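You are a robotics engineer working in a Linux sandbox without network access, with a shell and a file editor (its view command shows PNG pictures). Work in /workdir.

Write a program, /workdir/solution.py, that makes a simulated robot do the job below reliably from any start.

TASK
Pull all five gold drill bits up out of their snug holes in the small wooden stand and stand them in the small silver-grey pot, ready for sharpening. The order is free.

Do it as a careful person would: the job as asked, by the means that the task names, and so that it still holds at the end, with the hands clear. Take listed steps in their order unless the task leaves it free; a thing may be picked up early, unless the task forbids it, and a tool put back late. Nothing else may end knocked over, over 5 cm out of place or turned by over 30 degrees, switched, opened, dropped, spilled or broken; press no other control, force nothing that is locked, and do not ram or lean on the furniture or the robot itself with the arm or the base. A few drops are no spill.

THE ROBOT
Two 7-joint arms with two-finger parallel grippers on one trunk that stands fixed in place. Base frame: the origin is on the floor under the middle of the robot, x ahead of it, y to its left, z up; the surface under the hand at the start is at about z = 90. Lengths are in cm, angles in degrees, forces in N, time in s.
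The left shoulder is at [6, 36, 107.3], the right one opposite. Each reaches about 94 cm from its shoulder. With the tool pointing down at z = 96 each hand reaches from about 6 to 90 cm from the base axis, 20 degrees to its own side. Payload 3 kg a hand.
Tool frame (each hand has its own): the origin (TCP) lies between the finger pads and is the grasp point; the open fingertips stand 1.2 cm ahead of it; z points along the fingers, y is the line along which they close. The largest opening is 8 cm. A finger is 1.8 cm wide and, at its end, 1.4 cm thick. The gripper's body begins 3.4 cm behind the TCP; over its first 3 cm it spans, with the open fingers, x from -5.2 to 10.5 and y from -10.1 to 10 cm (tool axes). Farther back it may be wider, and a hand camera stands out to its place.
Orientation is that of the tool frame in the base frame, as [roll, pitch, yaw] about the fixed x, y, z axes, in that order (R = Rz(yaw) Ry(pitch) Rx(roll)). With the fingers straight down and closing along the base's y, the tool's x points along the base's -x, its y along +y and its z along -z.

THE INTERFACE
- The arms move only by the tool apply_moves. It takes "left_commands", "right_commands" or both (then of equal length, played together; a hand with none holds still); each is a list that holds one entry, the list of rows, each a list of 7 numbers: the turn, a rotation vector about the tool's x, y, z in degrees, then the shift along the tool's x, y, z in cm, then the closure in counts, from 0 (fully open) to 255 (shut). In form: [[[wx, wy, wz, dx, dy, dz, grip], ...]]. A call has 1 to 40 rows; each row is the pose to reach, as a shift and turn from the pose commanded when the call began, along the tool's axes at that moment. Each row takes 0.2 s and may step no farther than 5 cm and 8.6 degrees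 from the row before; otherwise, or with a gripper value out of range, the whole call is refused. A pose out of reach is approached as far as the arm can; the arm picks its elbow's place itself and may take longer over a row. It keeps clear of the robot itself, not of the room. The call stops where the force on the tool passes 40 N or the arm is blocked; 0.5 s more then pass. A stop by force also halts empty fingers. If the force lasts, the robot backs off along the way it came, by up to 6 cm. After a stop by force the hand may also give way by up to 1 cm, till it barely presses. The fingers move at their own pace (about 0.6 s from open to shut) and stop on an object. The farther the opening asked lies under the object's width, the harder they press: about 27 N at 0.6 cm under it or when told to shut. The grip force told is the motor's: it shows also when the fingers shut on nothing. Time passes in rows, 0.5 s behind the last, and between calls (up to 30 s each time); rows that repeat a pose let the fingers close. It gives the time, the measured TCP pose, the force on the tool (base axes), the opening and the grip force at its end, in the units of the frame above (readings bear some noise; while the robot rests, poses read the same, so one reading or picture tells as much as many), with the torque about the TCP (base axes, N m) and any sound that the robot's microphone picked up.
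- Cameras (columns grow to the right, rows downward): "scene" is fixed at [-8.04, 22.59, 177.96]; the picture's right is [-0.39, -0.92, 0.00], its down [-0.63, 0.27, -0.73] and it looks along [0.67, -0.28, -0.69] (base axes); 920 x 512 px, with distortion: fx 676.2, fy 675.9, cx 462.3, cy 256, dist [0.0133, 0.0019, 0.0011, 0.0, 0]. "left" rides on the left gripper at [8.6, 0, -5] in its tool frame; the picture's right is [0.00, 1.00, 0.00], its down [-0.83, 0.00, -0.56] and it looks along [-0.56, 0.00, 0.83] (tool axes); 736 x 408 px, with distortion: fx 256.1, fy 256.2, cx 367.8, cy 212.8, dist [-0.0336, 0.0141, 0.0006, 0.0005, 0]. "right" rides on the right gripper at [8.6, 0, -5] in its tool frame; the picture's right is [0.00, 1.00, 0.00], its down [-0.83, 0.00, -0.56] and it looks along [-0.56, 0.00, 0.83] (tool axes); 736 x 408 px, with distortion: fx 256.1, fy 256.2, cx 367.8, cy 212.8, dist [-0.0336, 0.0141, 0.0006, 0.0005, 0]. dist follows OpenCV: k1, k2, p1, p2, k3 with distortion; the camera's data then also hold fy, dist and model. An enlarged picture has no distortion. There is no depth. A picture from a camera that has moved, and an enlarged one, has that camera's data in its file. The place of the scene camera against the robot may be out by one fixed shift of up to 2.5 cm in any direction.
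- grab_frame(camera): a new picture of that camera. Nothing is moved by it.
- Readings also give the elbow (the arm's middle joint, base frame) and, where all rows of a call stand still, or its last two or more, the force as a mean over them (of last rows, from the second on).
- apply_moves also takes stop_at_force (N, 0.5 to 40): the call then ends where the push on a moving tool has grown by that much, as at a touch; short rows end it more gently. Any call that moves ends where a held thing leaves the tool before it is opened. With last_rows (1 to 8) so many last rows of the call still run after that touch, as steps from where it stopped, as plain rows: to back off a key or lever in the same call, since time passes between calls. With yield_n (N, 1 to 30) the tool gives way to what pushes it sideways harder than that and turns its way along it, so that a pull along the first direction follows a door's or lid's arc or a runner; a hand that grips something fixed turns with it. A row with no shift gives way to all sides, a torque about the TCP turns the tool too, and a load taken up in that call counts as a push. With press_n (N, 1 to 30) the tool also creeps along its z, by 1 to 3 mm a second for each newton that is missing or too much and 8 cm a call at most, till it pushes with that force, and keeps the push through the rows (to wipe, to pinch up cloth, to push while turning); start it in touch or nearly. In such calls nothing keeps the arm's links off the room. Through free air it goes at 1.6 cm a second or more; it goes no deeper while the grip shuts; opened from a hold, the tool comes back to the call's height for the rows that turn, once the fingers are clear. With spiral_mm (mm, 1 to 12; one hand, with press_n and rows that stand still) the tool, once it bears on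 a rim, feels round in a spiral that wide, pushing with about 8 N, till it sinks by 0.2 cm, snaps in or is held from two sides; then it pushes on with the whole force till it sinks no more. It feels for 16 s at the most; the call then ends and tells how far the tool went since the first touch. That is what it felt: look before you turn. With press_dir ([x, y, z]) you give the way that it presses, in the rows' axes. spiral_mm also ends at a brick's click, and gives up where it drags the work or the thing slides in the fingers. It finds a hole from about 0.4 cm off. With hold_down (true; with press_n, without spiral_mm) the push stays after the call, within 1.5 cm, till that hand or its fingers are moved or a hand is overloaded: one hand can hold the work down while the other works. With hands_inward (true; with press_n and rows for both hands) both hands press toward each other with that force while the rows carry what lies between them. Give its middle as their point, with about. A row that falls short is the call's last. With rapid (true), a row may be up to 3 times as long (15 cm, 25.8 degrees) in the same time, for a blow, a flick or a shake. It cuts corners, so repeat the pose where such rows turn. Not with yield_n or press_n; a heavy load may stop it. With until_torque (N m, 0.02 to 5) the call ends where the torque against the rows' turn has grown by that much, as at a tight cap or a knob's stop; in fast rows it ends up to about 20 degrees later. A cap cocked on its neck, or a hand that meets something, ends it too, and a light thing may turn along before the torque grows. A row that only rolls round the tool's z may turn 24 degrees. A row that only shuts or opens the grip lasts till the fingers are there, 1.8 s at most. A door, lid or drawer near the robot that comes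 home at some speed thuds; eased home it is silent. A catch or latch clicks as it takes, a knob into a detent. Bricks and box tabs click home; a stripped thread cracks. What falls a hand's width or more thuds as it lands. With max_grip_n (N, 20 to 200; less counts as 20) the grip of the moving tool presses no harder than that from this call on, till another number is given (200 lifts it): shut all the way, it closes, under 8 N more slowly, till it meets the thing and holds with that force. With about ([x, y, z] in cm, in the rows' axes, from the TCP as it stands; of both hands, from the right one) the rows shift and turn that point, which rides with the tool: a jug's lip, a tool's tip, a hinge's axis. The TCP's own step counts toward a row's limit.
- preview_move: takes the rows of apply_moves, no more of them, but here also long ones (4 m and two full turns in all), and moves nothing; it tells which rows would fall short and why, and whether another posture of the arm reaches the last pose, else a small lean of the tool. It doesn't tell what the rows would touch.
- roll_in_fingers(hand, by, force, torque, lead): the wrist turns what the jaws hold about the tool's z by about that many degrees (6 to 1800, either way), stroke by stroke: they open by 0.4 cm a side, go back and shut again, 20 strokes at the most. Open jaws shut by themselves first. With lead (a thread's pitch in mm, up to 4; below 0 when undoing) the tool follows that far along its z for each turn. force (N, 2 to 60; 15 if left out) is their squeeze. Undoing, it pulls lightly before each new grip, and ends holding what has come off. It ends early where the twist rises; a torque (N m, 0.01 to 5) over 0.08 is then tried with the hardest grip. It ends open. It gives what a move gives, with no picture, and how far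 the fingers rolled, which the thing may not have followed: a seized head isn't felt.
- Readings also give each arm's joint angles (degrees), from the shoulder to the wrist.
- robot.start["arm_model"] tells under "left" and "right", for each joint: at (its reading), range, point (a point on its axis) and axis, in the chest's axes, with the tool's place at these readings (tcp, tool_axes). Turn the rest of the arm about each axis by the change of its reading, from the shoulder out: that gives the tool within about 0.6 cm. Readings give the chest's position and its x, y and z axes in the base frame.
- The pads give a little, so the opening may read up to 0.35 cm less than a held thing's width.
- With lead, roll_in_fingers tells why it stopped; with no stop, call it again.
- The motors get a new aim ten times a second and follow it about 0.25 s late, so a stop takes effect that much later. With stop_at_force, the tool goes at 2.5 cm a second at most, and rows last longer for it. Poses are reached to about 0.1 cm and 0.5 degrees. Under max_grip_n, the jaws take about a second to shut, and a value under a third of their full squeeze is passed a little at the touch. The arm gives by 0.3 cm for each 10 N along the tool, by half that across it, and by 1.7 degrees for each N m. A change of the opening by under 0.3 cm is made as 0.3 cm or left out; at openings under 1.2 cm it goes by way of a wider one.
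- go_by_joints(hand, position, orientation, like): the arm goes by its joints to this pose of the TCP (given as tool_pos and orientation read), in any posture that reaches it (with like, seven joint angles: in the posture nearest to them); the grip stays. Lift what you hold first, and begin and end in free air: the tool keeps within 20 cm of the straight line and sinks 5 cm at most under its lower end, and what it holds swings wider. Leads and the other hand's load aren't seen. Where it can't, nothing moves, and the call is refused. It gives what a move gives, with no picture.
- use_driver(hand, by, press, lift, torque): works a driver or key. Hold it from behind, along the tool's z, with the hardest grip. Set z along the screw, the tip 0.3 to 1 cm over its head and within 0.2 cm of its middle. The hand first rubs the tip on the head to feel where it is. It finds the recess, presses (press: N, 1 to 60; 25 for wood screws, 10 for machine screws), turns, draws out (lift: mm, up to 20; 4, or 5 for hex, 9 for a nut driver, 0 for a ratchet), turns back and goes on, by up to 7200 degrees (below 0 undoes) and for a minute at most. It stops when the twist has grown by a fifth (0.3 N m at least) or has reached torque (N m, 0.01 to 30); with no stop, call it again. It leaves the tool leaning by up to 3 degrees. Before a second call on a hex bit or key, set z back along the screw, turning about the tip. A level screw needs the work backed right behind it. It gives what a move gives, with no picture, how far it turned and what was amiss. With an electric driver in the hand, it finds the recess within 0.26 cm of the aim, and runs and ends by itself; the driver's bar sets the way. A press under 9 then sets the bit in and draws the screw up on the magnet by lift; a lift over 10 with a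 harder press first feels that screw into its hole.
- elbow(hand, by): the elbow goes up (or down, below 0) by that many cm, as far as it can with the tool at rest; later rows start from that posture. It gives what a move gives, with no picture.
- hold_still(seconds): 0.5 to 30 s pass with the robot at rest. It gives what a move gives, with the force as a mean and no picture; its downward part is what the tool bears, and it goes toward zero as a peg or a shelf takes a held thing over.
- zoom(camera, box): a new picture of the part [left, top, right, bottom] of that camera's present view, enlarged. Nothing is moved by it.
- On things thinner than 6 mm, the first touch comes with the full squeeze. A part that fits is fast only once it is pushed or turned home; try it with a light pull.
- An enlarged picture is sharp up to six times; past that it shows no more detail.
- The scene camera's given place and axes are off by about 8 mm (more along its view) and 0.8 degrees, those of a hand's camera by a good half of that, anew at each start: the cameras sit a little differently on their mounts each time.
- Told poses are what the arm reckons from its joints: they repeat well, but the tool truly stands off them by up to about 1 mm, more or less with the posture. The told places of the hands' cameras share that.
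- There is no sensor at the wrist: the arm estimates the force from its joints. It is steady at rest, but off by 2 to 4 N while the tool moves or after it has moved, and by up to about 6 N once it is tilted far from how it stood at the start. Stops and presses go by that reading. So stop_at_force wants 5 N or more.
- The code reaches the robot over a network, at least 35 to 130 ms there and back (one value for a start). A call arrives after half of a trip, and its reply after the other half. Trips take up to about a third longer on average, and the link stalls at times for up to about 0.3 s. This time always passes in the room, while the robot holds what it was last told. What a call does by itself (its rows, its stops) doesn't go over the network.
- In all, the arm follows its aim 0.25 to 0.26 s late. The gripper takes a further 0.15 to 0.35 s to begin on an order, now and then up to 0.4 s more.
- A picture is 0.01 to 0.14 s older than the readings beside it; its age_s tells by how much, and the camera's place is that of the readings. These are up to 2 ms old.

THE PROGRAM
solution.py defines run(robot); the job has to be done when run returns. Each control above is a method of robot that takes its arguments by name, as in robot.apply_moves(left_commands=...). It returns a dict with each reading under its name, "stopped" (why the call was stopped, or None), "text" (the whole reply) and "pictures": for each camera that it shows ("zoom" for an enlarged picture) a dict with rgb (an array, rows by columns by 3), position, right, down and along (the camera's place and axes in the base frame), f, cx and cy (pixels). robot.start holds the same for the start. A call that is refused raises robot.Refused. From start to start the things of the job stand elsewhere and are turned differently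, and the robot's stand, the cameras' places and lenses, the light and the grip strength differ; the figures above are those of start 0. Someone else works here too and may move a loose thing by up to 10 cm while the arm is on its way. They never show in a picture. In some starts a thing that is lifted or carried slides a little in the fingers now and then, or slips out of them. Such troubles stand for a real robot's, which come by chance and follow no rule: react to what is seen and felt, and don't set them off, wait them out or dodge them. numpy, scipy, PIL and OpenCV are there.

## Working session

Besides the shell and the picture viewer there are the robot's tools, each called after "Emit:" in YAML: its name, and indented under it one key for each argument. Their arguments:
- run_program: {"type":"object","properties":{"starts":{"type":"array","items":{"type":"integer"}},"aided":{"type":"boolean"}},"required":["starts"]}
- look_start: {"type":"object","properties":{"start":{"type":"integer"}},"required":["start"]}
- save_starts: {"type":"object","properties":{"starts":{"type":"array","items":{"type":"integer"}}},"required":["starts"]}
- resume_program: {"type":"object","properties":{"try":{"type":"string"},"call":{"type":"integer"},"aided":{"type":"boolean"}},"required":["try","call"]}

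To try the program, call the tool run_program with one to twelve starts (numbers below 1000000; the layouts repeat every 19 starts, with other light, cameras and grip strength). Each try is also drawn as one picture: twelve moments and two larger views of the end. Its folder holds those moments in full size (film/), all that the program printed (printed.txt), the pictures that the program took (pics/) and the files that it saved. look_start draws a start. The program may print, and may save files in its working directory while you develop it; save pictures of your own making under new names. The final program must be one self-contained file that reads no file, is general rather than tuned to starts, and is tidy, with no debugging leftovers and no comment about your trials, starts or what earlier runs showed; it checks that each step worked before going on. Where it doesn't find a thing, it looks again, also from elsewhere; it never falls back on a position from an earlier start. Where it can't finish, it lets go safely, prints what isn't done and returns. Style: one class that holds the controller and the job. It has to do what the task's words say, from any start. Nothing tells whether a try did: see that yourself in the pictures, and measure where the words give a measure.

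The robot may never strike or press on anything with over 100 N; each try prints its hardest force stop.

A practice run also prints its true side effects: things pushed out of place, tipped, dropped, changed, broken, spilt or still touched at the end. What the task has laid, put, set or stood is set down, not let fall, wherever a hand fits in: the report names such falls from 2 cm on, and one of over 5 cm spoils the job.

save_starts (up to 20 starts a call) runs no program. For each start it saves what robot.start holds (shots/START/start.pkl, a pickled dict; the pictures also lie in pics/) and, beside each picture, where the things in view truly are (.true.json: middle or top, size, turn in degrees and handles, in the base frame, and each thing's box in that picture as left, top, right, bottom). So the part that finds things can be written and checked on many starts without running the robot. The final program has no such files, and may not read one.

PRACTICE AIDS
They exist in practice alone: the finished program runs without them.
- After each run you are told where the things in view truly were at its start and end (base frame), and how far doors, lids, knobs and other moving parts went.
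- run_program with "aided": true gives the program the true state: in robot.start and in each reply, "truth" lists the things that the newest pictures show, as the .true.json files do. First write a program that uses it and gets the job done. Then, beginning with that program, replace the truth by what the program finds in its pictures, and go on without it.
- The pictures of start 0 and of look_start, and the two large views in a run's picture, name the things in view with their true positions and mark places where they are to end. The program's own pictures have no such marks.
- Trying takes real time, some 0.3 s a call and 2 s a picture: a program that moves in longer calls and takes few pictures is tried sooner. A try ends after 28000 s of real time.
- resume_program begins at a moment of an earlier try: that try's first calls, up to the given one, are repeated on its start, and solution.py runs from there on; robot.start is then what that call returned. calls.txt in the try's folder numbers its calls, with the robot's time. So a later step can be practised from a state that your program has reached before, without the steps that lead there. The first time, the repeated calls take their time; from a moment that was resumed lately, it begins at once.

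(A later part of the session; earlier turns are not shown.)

Emit:
run_program:
  starts: [114,130,134,136,144,145,148,156,126,109]
  aided: true

```text
start 114: the program ran to its end; ended at 223 s after 116 calls; force stops 0; side effects: none; picture: runs/030_start114/film.png
truly, at the start (base frame, cm): drill bit middle [75.0, 18.0, 97.5], turned -90.0 degrees; brush pot middle [60.5, 29.8, 94.3], turned 162.0 degrees; drill bit middle [75.0, 21.0, 97.1], turned -90.0 degrees; drill bit middle [75.0, 24.0, 96.7], turned -90.0 degrees; drill bit middle [75.0, 27.0, 96.3], turned -90.0 degrees; drill bit middle [75.0, 30.0, 95.9], turned -90.0 degrees; spray can middle [83.0, -37.0, 100.0], turned -90.0 degrees; sisal buffing wheel middle [45.0, 34.0, 106.0], turned to 0.0 degrees (shut 0.0, open 360.0); oil bottle middle [75.0, -27.0, 98.5], turned -90.0 degrees; cotton buffing wheel middle [45.0, 76.0, 106.0], turned to 0.0 degrees (shut 0.0, open 360.0); compound box middle [70.0, 57.0, 92.0], turned -82.0 degrees; door knob middle [28.0, 35.0, 92.4], turned -90.0 degrees; drill press chuck middle [45.0, -5.0, 125.9], turned to 0.0 degrees (shut 0.0, open 360.0); chuck guard middle [42.4, -4.9, 127.3], turned to 0.0 degrees (shut 0.0, open 100.0); tape roll middle [81.0, 52.6, 154.2], turned -90.0 degrees; aluminum strip middle [67.8, -70.6, 90.1], turned -10.0 degrees
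truly, at the end (base frame, cm): drill bit middle [59.8, 31.0, 97.1], turned 179.0 degrees; brush pot middle [60.5, 29.8, 94.3], turned 162.0 degrees; drill bit middle [60.3, 28.0, 96.7], turned -68.0 degrees; drill bit middle [61.6, 30.9, 96.3], turned -68.0 degrees; drill bit middle [59.1, 29.3, 95.9], turned -157.0 degrees; drill bit middle [61.7, 29.2, 95.5], turned -148.0 degrees; spray can middle [83.0, -37.0, 100.0], turned -90.0 degrees; oil bottle middle [75.0, -27.0, 98.5], turned -90.0 degrees; sisal buffing wheel middle [45.0, 34.0, 106.0], turned to 0.0 degrees (shut 0.0, open 360.0); compound box middle [70.0, 57.0, 92.0], turned -82.0 degrees; aluminum strip middle [67.8, -70.6, 90.1], turned -10.0 degrees; tape roll middle [81.0, 52.6, 154.2], turned -90.0 degrees; door knob middle [28.0, 35.0, 92.4], turned -90.0 degrees
truly, parts that move: sisal buffing wheel turns from 0 (shut) to 360 (open) degrees: 0 at the start, 0 to 0 on the way, 0 at the end; cotton buffing wheel turns from 0 (shut) to 360 (open) degrees: 0 at the start, 0 to 0 on the way, 0 at the end; drill press chuck turns from 0 (shut) to 360 (open) degrees: 0 at the start, 0 to 0 on the way, 0 at the end; chuck guard turns from 0 (shut) to 100 (open) degrees: 0 at the start, 0 to 0 on the way, 0 at the end
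Done: all five bits stand in the pot.
t=223 cpu=29 calls=117

start 130: the program ran to its end; ended at 230 s after 123 calls; force stops 0; side effects: none; picture: runs/030_start130/film.png
truly, at the start (base frame, cm): drill bit middle [75.0, 8.0, 97.5], turned -90.0 degrees; brush pot middle [43.9, 3.1, 94.3], turned -145.0 degrees; drill bit middle [75.0, 11.0, 97.1], turned -90.0 degrees; drill bit middle [75.0, 14.0, 96.7], turned -90.0 degrees; drill bit middle [75.0, 17.0, 96.3], turned -90.0 degrees; drill bit middle [75.0, 20.0, 95.9], turned -90.0 degrees; tapper slider middle [42.0, -58.0, 115.6], slid to 0.04 (shut 0.0, open 4.1); tapper spindle middle [43.0, -58.0, 115.1], slid to 0.0 (shut 0.0, open 1.2); tapper crank middle [43.0, -62.5, 120.0], turned to 0.0 degrees (shut 0.0, open 360.0); sisal buffing wheel middle [45.0, 24.0, 106.0], turned to 0.0 degrees (shut 0.0, open 360.0); cotton buffing wheel middle [45.0, 66.0, 106.0], turned to 0.0 degrees (shut 0.0, open 360.0); drilled steel plate middle [29.0, -38.0, 90.5], turned -93.0 degrees; tape roll middle [81.1, 28.4, 154.2], turned -89.0 degrees; chuck guard middle [42.4, -14.9, 127.3], turned to 0.0 degrees (shut 0.0, open 100.0); drill press chuck middle [45.0, -15.0, 125.9], turned to 0.0 degrees (shut 0.0, open 360.0); compound box middle [70.0, 47.0, 92.0], turned -82.0 degrees
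truly, at the end (base frame, cm): drill bit middle [45.2, 3.9, 96.9], turned -94.0 degrees; brush pot middle [43.9, 3.1, 94.3], turned -145.0 degrees; drill bit middle [42.5, 2.8, 96.5], turned -118.0 degrees; drill bit middle [42.9, 1.8, 96.3], turned -92.0 degrees; drill bit middle [41.9, 3.2, 95.9], turned -108.0 degrees; drill bit middle [43.4, 3.7, 95.1], turned -111.0 degrees; tapper slider middle [42.0, -58.0, 115.6], slid to 0.04 (shut 0.0, open 4.1); tapper spindle middle [43.0, -58.0, 115.1], slid to 0.0 (shut 0.0, open 1.2); tapper crank middle [43.0, -62.5, 120.0], turned to 0.0 degrees (shut 0.0, open 360.0); sisal buffing wheel middle [45.0, 24.0, 106.0], turned to 0.0 degrees (shut 0.0, open 360.0); drill press chuck middle [45.0, -15.0, 125.9], turned to 0.0 degrees (shut 0.0, open 360.0); chuck guard middle [42.4, -14.9, 127.3], turned to 0.0 degrees (shut 0.0, open 100.0); drilled steel plate middle [29.0, -38.0, 90.5], turned -93.0 degrees; tape roll middle [81.1, 28.4, 154.2], turned -89.0 degrees; fluid bottle middle [78.3, 16.7, 161.0], turned -93.0 degrees
truly, parts that move: tapper slider slides from 0 (shut) to 41 (open) mm: 0.4 at the start, 0.4 to 0.4 on the way, 0.4 at the end; tapper spindle slides from 0 (shut) to 12 (open) mm: 0 at the start, 0 to 0 on the way, 0 at the end; tapper crank turns from 0 (shut) to 360 (open) degrees: 0 at the start, 0 to 0 on the way, 0 at the end; sisal buffing wheel turns from 0 (shut) to 360 (open) degrees: 0 at the start, 0 to 0 on the way, 0 at the end; cotton buffing wheel turns from 0 (shut) to 360 (open) degrees: 0 at the start, 0 to 0 on the way, 0 at the end; chuck guard turns from 0 (shut) to 100 (open) degrees: 0 at the start, 0 to 0 on the way, 0 at the end; drill press chuck turns from 0 (shut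) to 360 (open) degrees: 0 at the start, 0 to 0 on the way, 0 at the end; drill press quill slides from -1 (shut) to 62 (open) mm: -0 at the start, -0 to -0 on the way, -0 at the end
Done: all five bits stand in the pot.
t=230 cpu=33 calls=124

start 134: the program ran to its end; ended at 237 s after 149 calls; force stops 0; side effects: none; picture: runs/030_start134/film.png
truly, at the start (base frame, cm): drill bit middle [75.0, 13.0, 97.5], turned -90.0 degrees; brush pot middle [65.8, 20.9, 94.3], turned -148.0 degrees; drill bit middle [75.0, 16.0, 97.1], turned -90.0 degrees; drill bit middle [75.0, 19.0, 96.7], turned -90.0 degrees; drill bit middle [75.0, 22.0, 96.3], turned -90.0 degrees; drill bit middle [75.0, 25.0, 95.9], turned -90.0 degrees; chuck guard middle [42.4, -9.9, 127.3], turned to 0.0 degrees (shut 0.0, open 100.0); drill press chuck middle [45.0, -10.0, 125.9], turned to 0.0 degrees (shut 0.0, open 360.0); drill press quill middle [45.0, -10.0, 136.0], slid to -0.0 (shut -0.1, open 6.2); sisal buffing wheel middle [45.0, 29.0, 106.0], turned to 0.0 degrees (shut 0.0, open 360.0); plain steel plate middle [30.0, 18.0, 90.5], turned -94.0 degrees; compound box middle [70.0, 52.0, 92.0], turned -82.0 degrees; cotton buffing wheel middle [45.0, 71.0, 106.0], turned to 0.0 degrees (shut 0.0, open 360.0); drilled steel plate middle [29.0, -33.0, 90.5], turned -93.0 degrees
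truly, at the end (base frame, cm): drill bit middle [66.0, 20.3, 97.1], turned -29.0 degrees; brush pot middle [65.8, 20.9, 94.3], turned -148.0 degrees; drill bit middle [64.5, 21.3, 96.7], turned -91.0 degrees; drill bit middle [64.5, 20.1, 96.3], turned -21.0 degrees; drill bit middle [66.2, 19.2, 95.9], turned -51.0 degrees; drill bit middle [65.7, 21.9, 95.2], turned -106.0 degrees; sisal buffing wheel middle [45.0, 29.0, 106.0], turned to 0.0 degrees (shut 0.0, open 360.0); tapper crank middle [43.0, -57.5, 120.0], turned to 0.0 degrees (shut 0.0, open 360.0); tapper slider middle [42.0, -53.0, 115.6], slid to 0.04 (shut 0.0, open 4.1); tapper spindle middle [43.0, -53.0, 115.1], slid to 0.0 (shut 0.0, open 1.2); compound box middle [70.0, 52.0, 92.0], turned -82.0 degrees; drill press chuck middle [45.0, -10.0, 125.9], turned to 0.0 degrees (shut 0.0, open 360.0); chuck guard middle [42.4, -9.9, 127.3], turned to 0.0 degrees (shut 0.0, open 100.0); door knob middle [28.0, 30.0, 92.4], turned -90.0 degrees; drill press quill middle [45.0, -10.0, 136.0], slid to -0.0 (shut -0.1, open 6.2)
truly, parts that move: chuck guard turns from 0 (shut) to 100 (open) degrees: 0 at the start, 0 to 0 on the way, 0 at the end; drill press chuck turns from 0 (shut) to 360 (open) degrees: 0 at the start, 0 to 0 on the way, 0 at the end; drill press quill slides from -1 (shut) to 62 (open) mm: -0 at the start, -0 to -0 on the way, -0 at the end; sisal buffing wheel turns from 0 (shut) to 360 (open) degrees: 0 at the start, 0 to 0 on the way, 0 at the end; cotton buffing wheel turns from 0 (shut) to 360 (open) degrees: 0 at the start, 0 to 0 on the way, 0 at the end; tapper crank turns from 0 (shut) to 360 (open) degrees: 0 at the start, 0 to 0 on the way, 0 at the end; tapper slider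 slides from 0 (shut) to 41 (open) mm: 0.4 at the start, 0.4 to 0.4 on the way, 0.4 at the end; tapper spindle slides from 0 (shut) to 12 (open) mm: 0 at the start, 0 to 0 on the way, 0 at the end
Done: all five bits stand in the pot.
t=237 cpu=34 calls=150

start 136: the program ran to its end; ended at 270 s after 155 calls; force stops 0; side effects: none; picture: runs/030_start136/film.png
truly, at the start (base frame, cm): drill bit middle [80.0, 23.0, 97.5], turned -90.0 degrees; brush pot middle [31.8, 16.2, 94.3], turned 2.0 degrees; drill bit middle [80.0, 26.0, 97.1], turned -90.0 degrees; drill bit middle [80.0, 29.0, 96.7], turned -90.0 degrees; drill bit middle [80.0, 32.0, 96.3], turned -90.0 degrees; drill bit middle [80.0, 35.0, 95.9], turned -90.0 degrees; chuck guard middle [47.4, 0.1, 127.3], turned to 0.0 degrees (shut 0.0, open 100.0); drill press chuck middle [50.0, 0.0, 125.9], turned to 0.0 degrees (shut 0.0, open 360.0); sisal buffing wheel middle [50.0, 39.0, 106.0], turned to 0.0 degrees (shut 0.0, open 360.0); door knob middle [33.0, 40.0, 92.4], turned -90.0 degrees; plain steel plate middle [35.0, 28.0, 90.5], turned -94.0 degrees; buffing machine switch middle [41.4, 60.0, 95.2], turned to -0.0 degrees (shut 0.0, open 50.0); drilled steel plate middle [34.0, -23.0, 90.5], turned -93.0 degrees; tapper slider middle [47.0, -43.0, 115.6], slid to 0.04 (shut 0.0, open 4.1)
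truly, at the end (base frame, cm): drill bit middle [33.1, 16.7, 97.1], turned 151.0 degrees; brush pot middle [31.8, 16.2, 94.3], turned 2.0 degrees; drill bit middle [30.9, 17.4, 96.7], turned -112.0 degrees; drill bit middle [30.3, 16.0, 96.3], turned 122.0 degrees; drill bit middle [31.2, 14.6, 95.9], turned 154.0 degrees; drill bit middle [31.9, 17.0, 95.2], turned -75.0 degrees; sisal buffing wheel middle [50.0, 39.0, 106.0], turned to 0.0 degrees (shut 0.0, open 360.0); drill press chuck middle [50.0, 0.0, 125.9], turned to 0.0 degrees (shut 0.0, open 360.0); chuck guard middle [47.4, 0.1, 127.3], turned to 0.0 degrees (shut 0.0, open 100.0); drill press quill middle [50.0, 0.0, 136.0], slid to -0.0 (shut -0.1, open 6.2); tapper slider middle [47.0, -43.0, 115.6], slid to 0.04 (shut 0.0, open 4.1); plain steel plate middle [35.0, 28.0, 90.5], turned -94.0 degrees; tapper spindle middle [48.0, -43.0, 115.1], slid to 0.0 (shut 0.0, open 1.2); tapper crank middle [48.0, -47.5, 120.0], turned to 0.0 degrees (shut 0.0, open 360.0); door knob middle [33.0, 40.0, 92.4], turned -90.0 degrees
truly, parts that move: chuck guard turns from 0 (shut) to 100 (open) degrees: 0 at the start, 0 to 0 on the way, 0 at the end; drill press chuck turns from 0 (shut) to 360 (open) degrees: 0 at the start, 0 to 0 on the way, 0 at the end; sisal buffing wheel turns from 0 (shut) to 360 (open) degrees: 0 at the start, 0 to 0 on the way, 0 at the end; buffing machine switch turns from 0 (shut) to 50 (open) degrees: -0 at the start, -0 to -0 on the way, -0 at the end; tapper slider slides from 0 (shut) to 41 (open) mm: 0.4 at the start, 0.4 to 0.4 on the way, 0.4 at the end; tapper crank turns from 0 (shut) to 360 (open) degrees: 0 at the start, 0 to 0 on the way, 0 at the end; drill press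 quill slides from -1 (shut) to 62 (open) mm: -0 at the start, -0 to -0 on the way, -0 at the end; tapper spindle slides from 0 (shut) to 12 (open) mm: 0 at the start, 0 to 0 on the way, 0 at the end
Done: all five bits stand in the pot.
t=270 cpu=51 calls=156

start 144: the program ran to its end; ended at 268 s after 160 calls; force stops 0; side effects: none; picture: runs/030_start144/film.png
truly, at the start (base frame, cm): drill bit middle [75.0, 18.0, 97.5], turned -90.0 degrees; brush pot middle [27.8, 13.5, 94.3], turned -89.0 degrees; drill bit middle [75.0, 21.0, 97.1], turned -90.0 degrees; drill bit middle [75.0, 24.0, 96.7], turned -90.0 degrees; drill bit middle [75.0, 27.0, 96.3], turned -90.0 degrees; drill bit middle [75.0, 30.0, 95.9], turned -90.0 degrees; sisal buffing wheel middle [45.0, 34.0, 106.0], turned to 0.0 degrees (shut 0.0, open 360.0); spray can middle [83.0, -37.0, 100.0], turned -90.0 degrees; oil bottle middle [75.0, -27.0, 98.5], turned -90.0 degrees; tapper spindle middle [43.0, -48.0, 115.1], slid to 0.0 (shut 0.0, open 1.2); tapper slider middle [42.0, -48.0, 115.6], slid to 0.04 (shut 0.0, open 4.1); tapper crank middle [43.0, -52.5, 120.0], turned to 0.0 degrees (shut 0.0, open 360.0); drill press speed dial middle [50.0, 2.5, 143.0], turned to 0.0 degrees (shut 0.0, open 120.0); door knob middle [28.0, 35.0, 92.4], turned -90.0 degrees; chuck guard middle [42.4, -4.9, 127.3], turned to 0.0 degrees (shut 0.0, open 100.0); drill press chuck middle [45.0, -5.0, 125.9], turned to 0.0 degrees (shut 0.0, open 360.0)
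truly, at the end (base frame, cm): drill bit middle [28.7, 12.5, 97.1], turned -56.0 degrees; brush pot middle [27.8, 13.5, 94.3], turned -89.0 degrees; drill bit middle [26.4, 13.3, 96.7], turned 164.0 degrees; drill bit middle [28.9, 14.7, 96.3], turned -81.0 degrees; drill bit middle [27.4, 11.9, 95.9], turned -62.0 degrees; drill bit middle [27.3, 14.2, 95.2], turned -102.0 degrees; spray can middle [83.0, -37.0, 100.0], turned -90.0 degrees; oil bottle middle [75.0, -27.0, 98.5], turned -90.0 degrees; sisal buffing wheel middle [45.0, 34.0, 106.0], turned to 0.0 degrees (shut 0.0, open 360.0); drill press speed dial middle [50.0, 2.5, 143.0], turned to 0.0 degrees (shut 0.0, open 120.0); drill press chuck middle [45.0, -5.0, 125.9], turned to 0.0 degrees (shut 0.0, open 360.0); chuck guard middle [42.4, -4.9, 127.3], turned to 0.0 degrees (shut 0.0, open 100.0); tapper spindle middle [43.0, -48.0, 115.1], slid to 0.0 (shut 0.0, open 1.2); tapper slider middle [42.0, -48.0, 115.6], slid to 0.04 (shut 0.0, open 4.1); tapper crank middle [43.0, -52.5, 120.0], turned to 0.0 degrees (shut 0.0, open 360.0); drill press switch middle [37.4, -5.0, 144.2], turned to -0.0 degrees (shut 0.0, open 50.0)
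truly, parts that move: sisal buffing wheel turns from 0 (shut) to 360 (open) degrees: 0 at the start, 0 to 0 on the way, 0 at the end; tapper spindle slides from 0 (shut) to 12 (open) mm: 0 at the start, 0 to 0 on the way, 0 at the end; tapper slider slides from 0 (shut) to 41 (open) mm: 0.4 at the start, 0.4 to 0.4 on the way, 0.4 at the end; tapper crank turns from 0 (shut) to 360 (open) degrees: 0 at the start, 0 to 0 on the way, 0 at the end; drill press speed dial turns from 0 (shut) to 120 (open) degrees: 0 at the start, 0 to 0 on the way, 0 at the end; chuck guard turns from 0 (shut) to 100 (open) degrees: 0 at the start, 0 to 0 on the way, 0 at the end; drill press chuck turns from 0 (shut) to 360 (open) degrees: 0 at the start, 0 to 0 on the way, 0 at the end; drill press quill slides from -1 (shut) to 62 (open) mm: -0 at the start, -0 to -0 on the way, -0 at the end
Done: all five bits stand in the pot.
t=268 cpu=41 calls=161

start 145: the program ran to its end; ended at 260 s after 125 calls; force stops 0; side effects: none; picture: runs/030_start145/film.png
truly, at the start (base frame, cm): drill bit middle [-2.0, -105.0, 97.5], turned -180.0 degrees; brush pot middle [21.6, -80.5, 94.3], turned -165.0 degrees; drill bit middle [1.0, -105.0, 97.1], turned -180.0 degrees; drill bit middle [4.0, -105.0, 96.7], turned -180.0 degrees; drill bit middle [7.0, -105.0, 96.3], turned -180.0 degrees; drill bit middle [10.0, -105.0, 95.9], turned -180.0 degrees; sisal buffing wheel middle [14.0, -75.0, 106.0], turned to 0.0 degrees (shut 0.0, open 360.0); drill press speed dial middle [-17.5, -80.0, 143.0], turned to 0.0 degrees (shut 0.0, open 120.0); door knob middle [15.0, -58.0, 92.4], turned 180.0 degrees; plain steel plate middle [3.0, -60.0, 90.5], turned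 177.0 degrees; buffing machine switch middle [35.0, -66.4, 95.2], turned to -0.0 degrees (shut 0.0, open 50.0); drill press switch middle [-25.0, -67.4, 144.2], turned to -0.0 degrees (shut 0.0, open 50.0)
truly, at the end (base frame, cm): drill bit middle [22.4, -81.8, 96.8], turned -39.0 degrees; brush pot middle [21.6, -80.5, 94.3], turned -165.0 degrees; drill bit middle [21.0, -81.9, 96.5], turned 106.0 degrees; drill bit middle [20.5, -81.3, 96.1], turned -173.0 degrees; drill bit middle [22.3, -79.6, 95.6], turned 98.0 degrees; drill bit middle [20.4, -80.2, 95.2], turned 93.0 degrees; sisal buffing wheel middle [14.0, -75.0, 106.0], turned to 0.0 degrees (shut 0.0, open 360.0); tape roll middle [18.5, -111.1, 154.2], turned -179.0 degrees; tape roll middle [32.6, -111.0, 154.2], turned 180.0 degrees; compound box middle [37.0, -100.0, 92.0], turned -172.0 degrees; buffing machine switch middle [35.0, -66.4, 95.2], turned to -0.0 degrees (shut 0.0, open 50.0); fluid bottle middle [6.7, -108.3, 161.0], turned 177.0 degrees; cotton buffing wheel middle [56.0, -75.0, 106.0], turned to 0.0 degrees (shut 0.0, open 360.0); drill press speed dial middle [-17.5, -80.0, 143.0], turned to 0.0 degrees (shut 0.0, open 120.0)
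truly, parts that move: sisal buffing wheel turns from 0 (shut) to 360 (open) degrees: 0 at the start, 0 to 0 on the way, 0 at the end; drill press speed dial turns from 0 (shut) to 120 (open) degrees: 0 at the start, 0 to 0 on the way, 0 at the end; buffing machine switch turns from 0 (shut) to 50 (open) degrees: -0 at the start, -0 to -0 on the way, -0 at the end; drill press switch turns from 0 (shut) to 50 (open) degrees: -0 at the start, -0 to -0 on the way, -0 at the end; cotton buffing wheel turns from 0 (shut) to 360 (open) degrees: 0 at the start, 0 to 0 on the way, 0 at the end; drill press chuck turns from 0 (shut) to 360 (open) degrees: 0 at the start, 0 to 0 on the way, 0 at the end; chuck guard turns from 0 (shut) to 100 (open) degrees: 0 at the start, 0 to 0 on the way, 0 at the end; drill press quill slides from -1 (shut) to 62 (open) mm: -0 at the start, -0 to -0 on the way, -0 at the end
Done: all five bits stand in the pot.
t=260 cpu=64 calls=126

start 148: the program ran to its end; ended at 327 s after 177 calls; force stops 0; side effects: none; picture: runs/030_start148/film.png
truly, at the start (base frame, cm): drill bit middle [54.4, 79.9, 97.5], turned -45.0 degrees; brush pot middle [17.4, 69.4, 94.3], turned 105.0 degrees; drill bit middle [52.3, 82.0, 97.1], turned -45.0 degrees; drill bit middle [50.2, 84.2, 96.7], turned -45.0 degrees; drill bit middle [48.0, 86.3, 96.3], turned -45.0 degrees; drill bit middle [45.9, 88.4, 95.9], turned -45.0 degrees; drill press chuck middle [49.5, 42.4, 125.9], turned to 0.0 degrees (shut 0.0, open 360.0); chuck guard middle [47.6, 40.6, 127.3], turned to 0.0 degrees (shut 0.0, open 100.0); drill press quill middle [49.5, 42.4, 136.0], slid to -0.0 (shut -0.1, open 6.2); sisal buffing wheel middle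 [21.9, 70.0, 106.0], turned to 0.0 degrees (shut 0.0, open 360.0); tapper slider middle [77.8, 10.0, 115.6], slid to 0.04 (shut 0.0, open 4.1); tapper crank middle [81.7, 7.5, 120.0], turned to 0.0 degrees (shut 0.0, open 360.0); drilled steel plate middle [54.4, 14.9, 90.5], turned -48.0 degrees; plain steel plate middle [19.1, 51.6, 90.5], turned -48.0 degrees; door knob middle [9.2, 58.7, 92.4], turned -45.0 degrees
truly, at the end (base frame, cm): drill bit middle [16.8, 69.2, 96.9], turned -49.0 degrees; brush pot middle [17.4, 69.4, 94.3], turned 105.0 degrees; drill bit middle [15.8, 68.5, 96.6], turned -45.0 degrees; drill bit middle [16.6, 68.3, 96.3], turned -35.0 degrees; drill bit middle [16.7, 69.9, 95.5], turned -2.0 degrees; drill bit middle [17.1, 70.6, 95.4], turned -51.0 degrees; cotton buffing wheel middle [-7.8, 99.7, 106.0], turned to 0.0 degrees (shut 0.0, open 360.0); sisal buffing wheel middle [21.9, 70.0, 106.0], turned to -0.0 degrees (shut 0.0, open 360.0); tapper slider middle [77.8, 10.0, 115.6], slid to 0.04 (shut 0.0, open 4.1); buffing machine switch middle [0.9, 78.7, 95.2], turned to -0.0 degrees (shut 0.0, open 50.0); tapper spindle middle [78.5, 10.6, 115.1], slid to 0.0 (shut 0.0, open 1.2); tapper crank middle [81.7, 7.5, 120.0], turned to 0.0 degrees (shut 0.0, open 360.0); chuck guard middle [47.6, 40.6, 127.3], turned to 0.0 degrees (shut 0.0, open 100.0); drill press chuck middle [49.5, 42.4, 125.9], turned to 0.0 degrees (shut 0.0, open 360.0); drilled steel plate middle [54.4, 14.9, 90.5], turned -48.0 degrees; drill press quill middle [49.5, 42.4, 136.0], slid to -0.0 (shut -0.1, open 6.2)
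truly, parts that move: drill press chuck turns from 0 (shut) to 360 (open) degrees: 0 at the start, 0 to 0 on the way, 0 at the end; chuck guard turns from 0 (shut) to 100 (open) degrees: 0 at the start, 0 to 0 on the way, 0 at the end; drill press quill slides from -1 (shut) to 62 (open) mm: -0 at the start, -0 to -0 on the way, -0 at the end; sisal buffing wheel turns from 0 (shut) to 360 (open) degrees: 0 at the start, 0 to 0 on the way, -0 at the end; tapper slider slides from 0 (shut) to 41 (open) mm: 0.4 at the start, 0.4 to 0.4 on the way, 0.4 at the end; tapper crank turns from 0 (shut) to 360 (open) degrees: 0 at the start, 0 to 0 on the way, 0 at the end; cotton buffing wheel turns from 0 (shut) to 360 (open) degrees: 0 at the start, 0 to 0 on the way, 0 at the end; buffing machine switch turns from 0 (shut) to 50 (open) degrees: -0 at the start, -0 to -0 on the way, -0 at the end
Done: all five bits stand in the pot.
t=326 cpu=73 calls=178

start 156: the program ran to its end; ended at 227 s after 120 calls; force stops 0; side effects: none; picture: runs/030_start156/film.png
truly, at the start (base frame, cm): drill bit middle [51.6, -82.7, 97.5], turned -135.0 degrees; brush pot middle [29.8, -60.7, 94.3], turned 55.0 degrees; drill bit middle [53.8, -80.6, 97.1], turned -135.0 degrees; drill bit middle [55.9, -78.5, 96.7], turned -135.0 degrees; drill bit middle [58.0, -76.4, 96.3], turned -135.0 degrees; drill bit middle [60.1, -74.2, 95.9], turned -135.0 degrees; sisal buffing wheel middle [41.7, -50.2, 106.0], turned to 0.0 degrees (shut 0.0, open 360.0); cotton buffing wheel middle [71.4, -20.5, 106.0], turned to 0.0 degrees (shut 0.0, open 360.0); buffing machine switch middle [50.5, -29.2, 95.2], turned to -0.0 degrees (shut 0.0, open 50.0); door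 knob middle [30.4, -37.5, 92.4], turned -135.0 degrees; hex bar middle [66.5, -2.8, 90.9], turned -137.0 degrees; plain steel plate middle [23.3, -47.4, 90.5], turned -138.0 degrees; drill press speed dial middle [23.0, -76.0, 143.0], turned to 0.0 degrees (shut 0.0, open 120.0); wire wheel middle [87.0, -4.9, 106.0], turned to 0.0 degrees (shut 0.0, open 360.0); chuck guard middle [12.3, -75.9, 127.3], turned to 0.0 degrees (shut 0.0, open 100.0); drill press chuck middle [14.2, -77.8, 125.9], turned to 0.0 degrees (shut 0.0, open 360.0)
truly, at the end (base frame, cm): drill bit middle [30.1, -59.4, 97.1], turned -117.0 degrees; brush pot middle [29.8, -60.7, 94.3], turned 55.0 degrees; drill bit middle [29.3, -62.0, 96.7], turned -82.0 degrees; drill bit middle [28.3, -60.5, 96.3], turned -179.0 degrees; drill bit middle [31.3, -60.0, 95.9], turned -101.0 degrees; drill bit middle [30.8, -61.9, 95.5], turned -98.0 degrees; sisal buffing wheel middle [41.7, -50.2, 106.0], turned to 0.0 degrees (shut 0.0, open 360.0); drill press speed dial middle [23.0, -76.0, 143.0], turned to 0.0 degrees (shut 0.0, open 120.0); drill press chuck middle [14.2, -77.8, 125.9], turned to 0.0 degrees (shut 0.0, open 360.0); chuck guard middle [12.3, -75.9, 127.3], turned to 0.0 degrees (shut 0.0, open 100.0); drill press quill middle [14.2, -77.8, 136.0], slid to -0.0 (shut -0.1, open 6.2); cotton buffing wheel middle [71.4, -20.5, 106.0], turned to 0.0 degrees (shut 0.0, open 360.0); hex bar middle [66.5, -2.8, 90.9], turned -137.0 degrees; buffing machine switch middle [50.5, -29.2, 95.2], turned to -0.0 degrees (shut 0.0, open 50.0); drill press switch middle [8.8, -72.4, 144.2], turned to -0.0 degrees (shut 0.0, open 50.0); wire wheel middle [87.0, -4.9, 106.0], turned to 0.0 degrees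 (shut 0.0, open 360.0)
truly, parts that move: sisal buffing wheel turns from 0 (shut) to 360 (open) degrees: 0 at the start, 0 to 0 on the way, 0 at the end; cotton buffing wheel turns from 0 (shut) to 360 (open) degrees: 0 at the start, 0 to 0 on the way, 0 at the end; buffing machine switch turns from 0 (shut) to 50 (open) degrees: -0 at the start, -0 to -0 on the way, -0 at the end; drill press speed dial turns from 0 (shut) to 120 (open) degrees: 0 at the start, 0 to 0 on the way, 0 at the end; wire wheel turns from 0 (shut) to 360 (open) degrees: 0 at the start, 0 to 0 on the way, 0 at the end; chuck guard turns from 0 (shut) to 100 (open) degrees: 0 at the start, 0 to 0 on the way, 0 at the end; drill press chuck turns from 0 (shut) to 360 (open) degrees: 0 at the start, 0 to 0 on the way, 0 at the end; drill press quill slides from -1 (shut) to 62 (open) mm: -0 at the start, -0 to -0 on the way, -0 at the end
Done: all five bits stand in the pot.
t=227 cpu=34 calls=121

start 126: the program ran to its end; ended at 259 s after 137 calls; force stops 0; side effects: none; picture: runs/030_start126/film.png
truly, at the start (base frame, cm): drill bit middle [-2.0, -105.0, 97.5], turned 180.0 degrees; brush pot middle [21.6, -80.5, 94.3], turned -165.0 degrees; drill bit middle [1.0, -105.0, 97.1], turned 180.0 degrees; drill bit middle [4.0, -105.0, 96.7], turned 180.0 degrees; drill bit middle [7.0, -105.0, 96.3], turned 180.0 degrees; drill bit middle [10.0, -105.0, 95.9], turned 180.0 degrees; sisal buffing wheel middle [14.0, -75.0, 106.0], turned to 0.0 degrees (shut 0.0, open 360.0); chuck guard middle [-25.0, -72.4, 127.3], turned to 0.0 degrees (shut 0.0, open 100.0); door knob middle [15.0, -58.0, 92.4], turned 180.0 degrees; plain steel plate middle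 [3.0, -60.0, 90.5], turned 176.0 degrees; buffing machine switch middle [35.0, -66.4, 95.2], turned to -0.0 degrees (shut 0.0, open 50.0); drill press switch middle [-25.0, -67.4, 144.2], turned to -0.0 degrees (shut 0.0, open 50.0)
truly, at the end (base frame, cm): drill bit middle [22.8, -80.6, 97.2], turned 112.0 degrees; brush pot middle [21.8, -80.4, 94.3], turned -168.0 degrees; drill bit middle [20.9, -80.0, 96.4], turned 104.0 degrees; drill bit middle [20.9, -81.1, 96.0], turned 98.0 degrees; drill bit middle [22.0, -81.6, 95.7], turned 99.0 degrees; drill bit middle [22.8, -81.5, 95.3], turned 88.0 degrees; sisal buffing wheel middle [14.0, -75.0, 106.0], turned to 0.0 degrees (shut 0.0, open 360.0); compound box middle [37.0, -100.0, 92.0], turned -172.0 degrees; cotton buffing wheel middle [56.0, -75.0, 106.0], turned to 0.0 degrees (shut 0.0, open 360.0); buffing machine switch middle [35.0, -66.4, 95.2], turned to -0.0 degrees (shut 0.0, open 50.0)
truly, parts that move: sisal buffing wheel turns from 0 (shut) to 360 (open) degrees: 0 at the start, 0 to 0 on the way, 0 at the end; chuck guard turns from 0 (shut) to 100 (open) degrees: 0 at the start, 0 to 0 on the way, 0 at the end; buffing machine switch turns from 0 (shut) to 50 (open) degrees: -0 at the start, -0 to -0 on the way, -0 at the end; drill press switch turns from 0 (shut) to 50 (open) degrees: -0 at the start, -0 to -0 on the way, -0 at the end; cotton buffing wheel turns from 0 (shut) to 360 (open) degrees: 0 at the start, 0 to 0 on the way, 0 at the end; drill press chuck turns from 0 (shut) to 360 (open) degrees: 0 at the start, 0 to 0 on the way, 0 at the end; drill press speed dial turns from 0 (shut) to 120 (open) degrees: 0 at the start, 0 to 0 on the way, 0 at the end
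Done: all five bits stand in the pot.
t=259 cpu=65 calls=138

start 109: the program ran to its end; ended at 272 s after 145 calls; force stops 0; side effects: none; picture: runs/030_start109/film.png
truly, at the start (base frame, cm): drill bit middle [75.0, -22.0, 97.5], turned -90.0 degrees; brush pot middle [50.8, 1.6, 94.3], turned -51.0 degrees; drill bit middle [75.0, -19.0, 97.1], turned -90.0 degrees; drill bit middle [75.0, -16.0, 96.7], turned -90.0 degrees; drill bit middle [75.0, -13.0, 96.3], turned -90.0 degrees; drill bit middle [75.0, -10.0, 95.9], turned -90.0 degrees; chuck guard middle [42.4, -44.9, 127.3], turned to 0.0 degrees (shut 0.0, open 100.0); drill press chuck middle [45.0, -45.0, 125.9], turned to 0.0 degrees (shut 0.0, open 360.0); drill press quill middle [45.0, -45.0, 136.0], slid to -0.0 (shut -0.1, open 6.2); sisal buffing wheel middle [45.0, -6.0, 106.0], turned to 0.0 degrees (shut 0.0, open 360.0); cotton buffing wheel middle [45.0, 36.0, 106.0], turned to 0.0 degrees (shut 0.0, open 360.0); buffing machine switch middle [36.4, 15.0, 95.2], turned to -0.0 degrees (shut 0.0, open 50.0); compound box middle [70.0, 17.0, 92.0], turned -82.0 degrees; door knob middle [28.0, -5.0, 92.4], turned -90.0 degrees; plain steel plate middle [30.0, -17.0, 90.5], turned -94.0 degrees
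truly, at the end (base frame, cm): drill bit middle [49.3, 1.0, 97.1], turned -67.0 degrees; brush pot middle [50.8, 1.6, 94.3], turned -51.0 degrees; drill bit middle [52.2, 0.3, 96.7], turned -175.0 degrees; drill bit middle [51.4, 2.8, 96.3], turned -178.0 degrees; drill bit middle [52.2, 1.1, 95.8], turned 154.0 degrees; drill bit middle [51.9, 1.8, 95.3], turned -169.0 degrees; cotton buffing wheel middle [45.0, 36.0, 106.0], turned to 0.0 degrees (shut 0.0, open 360.0); sisal buffing wheel middle [45.0, -6.0, 106.0], turned to 0.0 degrees (shut 0.0, open 360.0); wire wheel middle [45.0, 58.0, 106.0], turned to 0.0 degrees (shut 0.0, open 360.0); compound box middle [70.0, 17.0, 92.0], turned -82.0 degrees; shop rag middle [73.0, 45.0, 90.3], its own corners [[65.4, 50.4, 90.1], [65.4, 49.8, 90.3], [65.8, 49.9, 90.4], [66.1, 50.3, 90.6]], 27% lying open; door knob middle [28.0, -5.0, 92.4], turned -90.0 degrees; hex bar middle [29.0, 45.0, 90.9], turned -92.0 degrees
truly, parts that move: chuck guard turns from 0 (shut) to 100 (open) degrees: 0 at the start, 0 to 0 on the way, 0 at the end; drill press chuck turns from 0 (shut) to 360 (open) degrees: 0 at the start, 0 to 0 on the way, 0 at the end; drill press quill slides from -1 (shut) to 62 (open) mm: -0 at the start, -0 to -0 on the way, -0 at the end; sisal buffing wheel turns from 0 (shut) to 360 (open) degrees: 0 at the start, 0 to 0 on the way, 0 at the end; cotton buffing wheel turns from 0 (shut) to 360 (open) degrees: 0 at the start, 0 to 0 on the way, 0 at the end; buffing machine switch turns from 0 (shut) to 50 (open) degrees: -0 at the start, -0 to -0 on the way, -0 at the end; wire wheel turns from 0 (shut) to 360 (open) degrees: 0 at the start, 0 to 0 on the way, 0 at the end
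Done: all five bits stand in the pot.
t=272 cpu=70 calls=146
```

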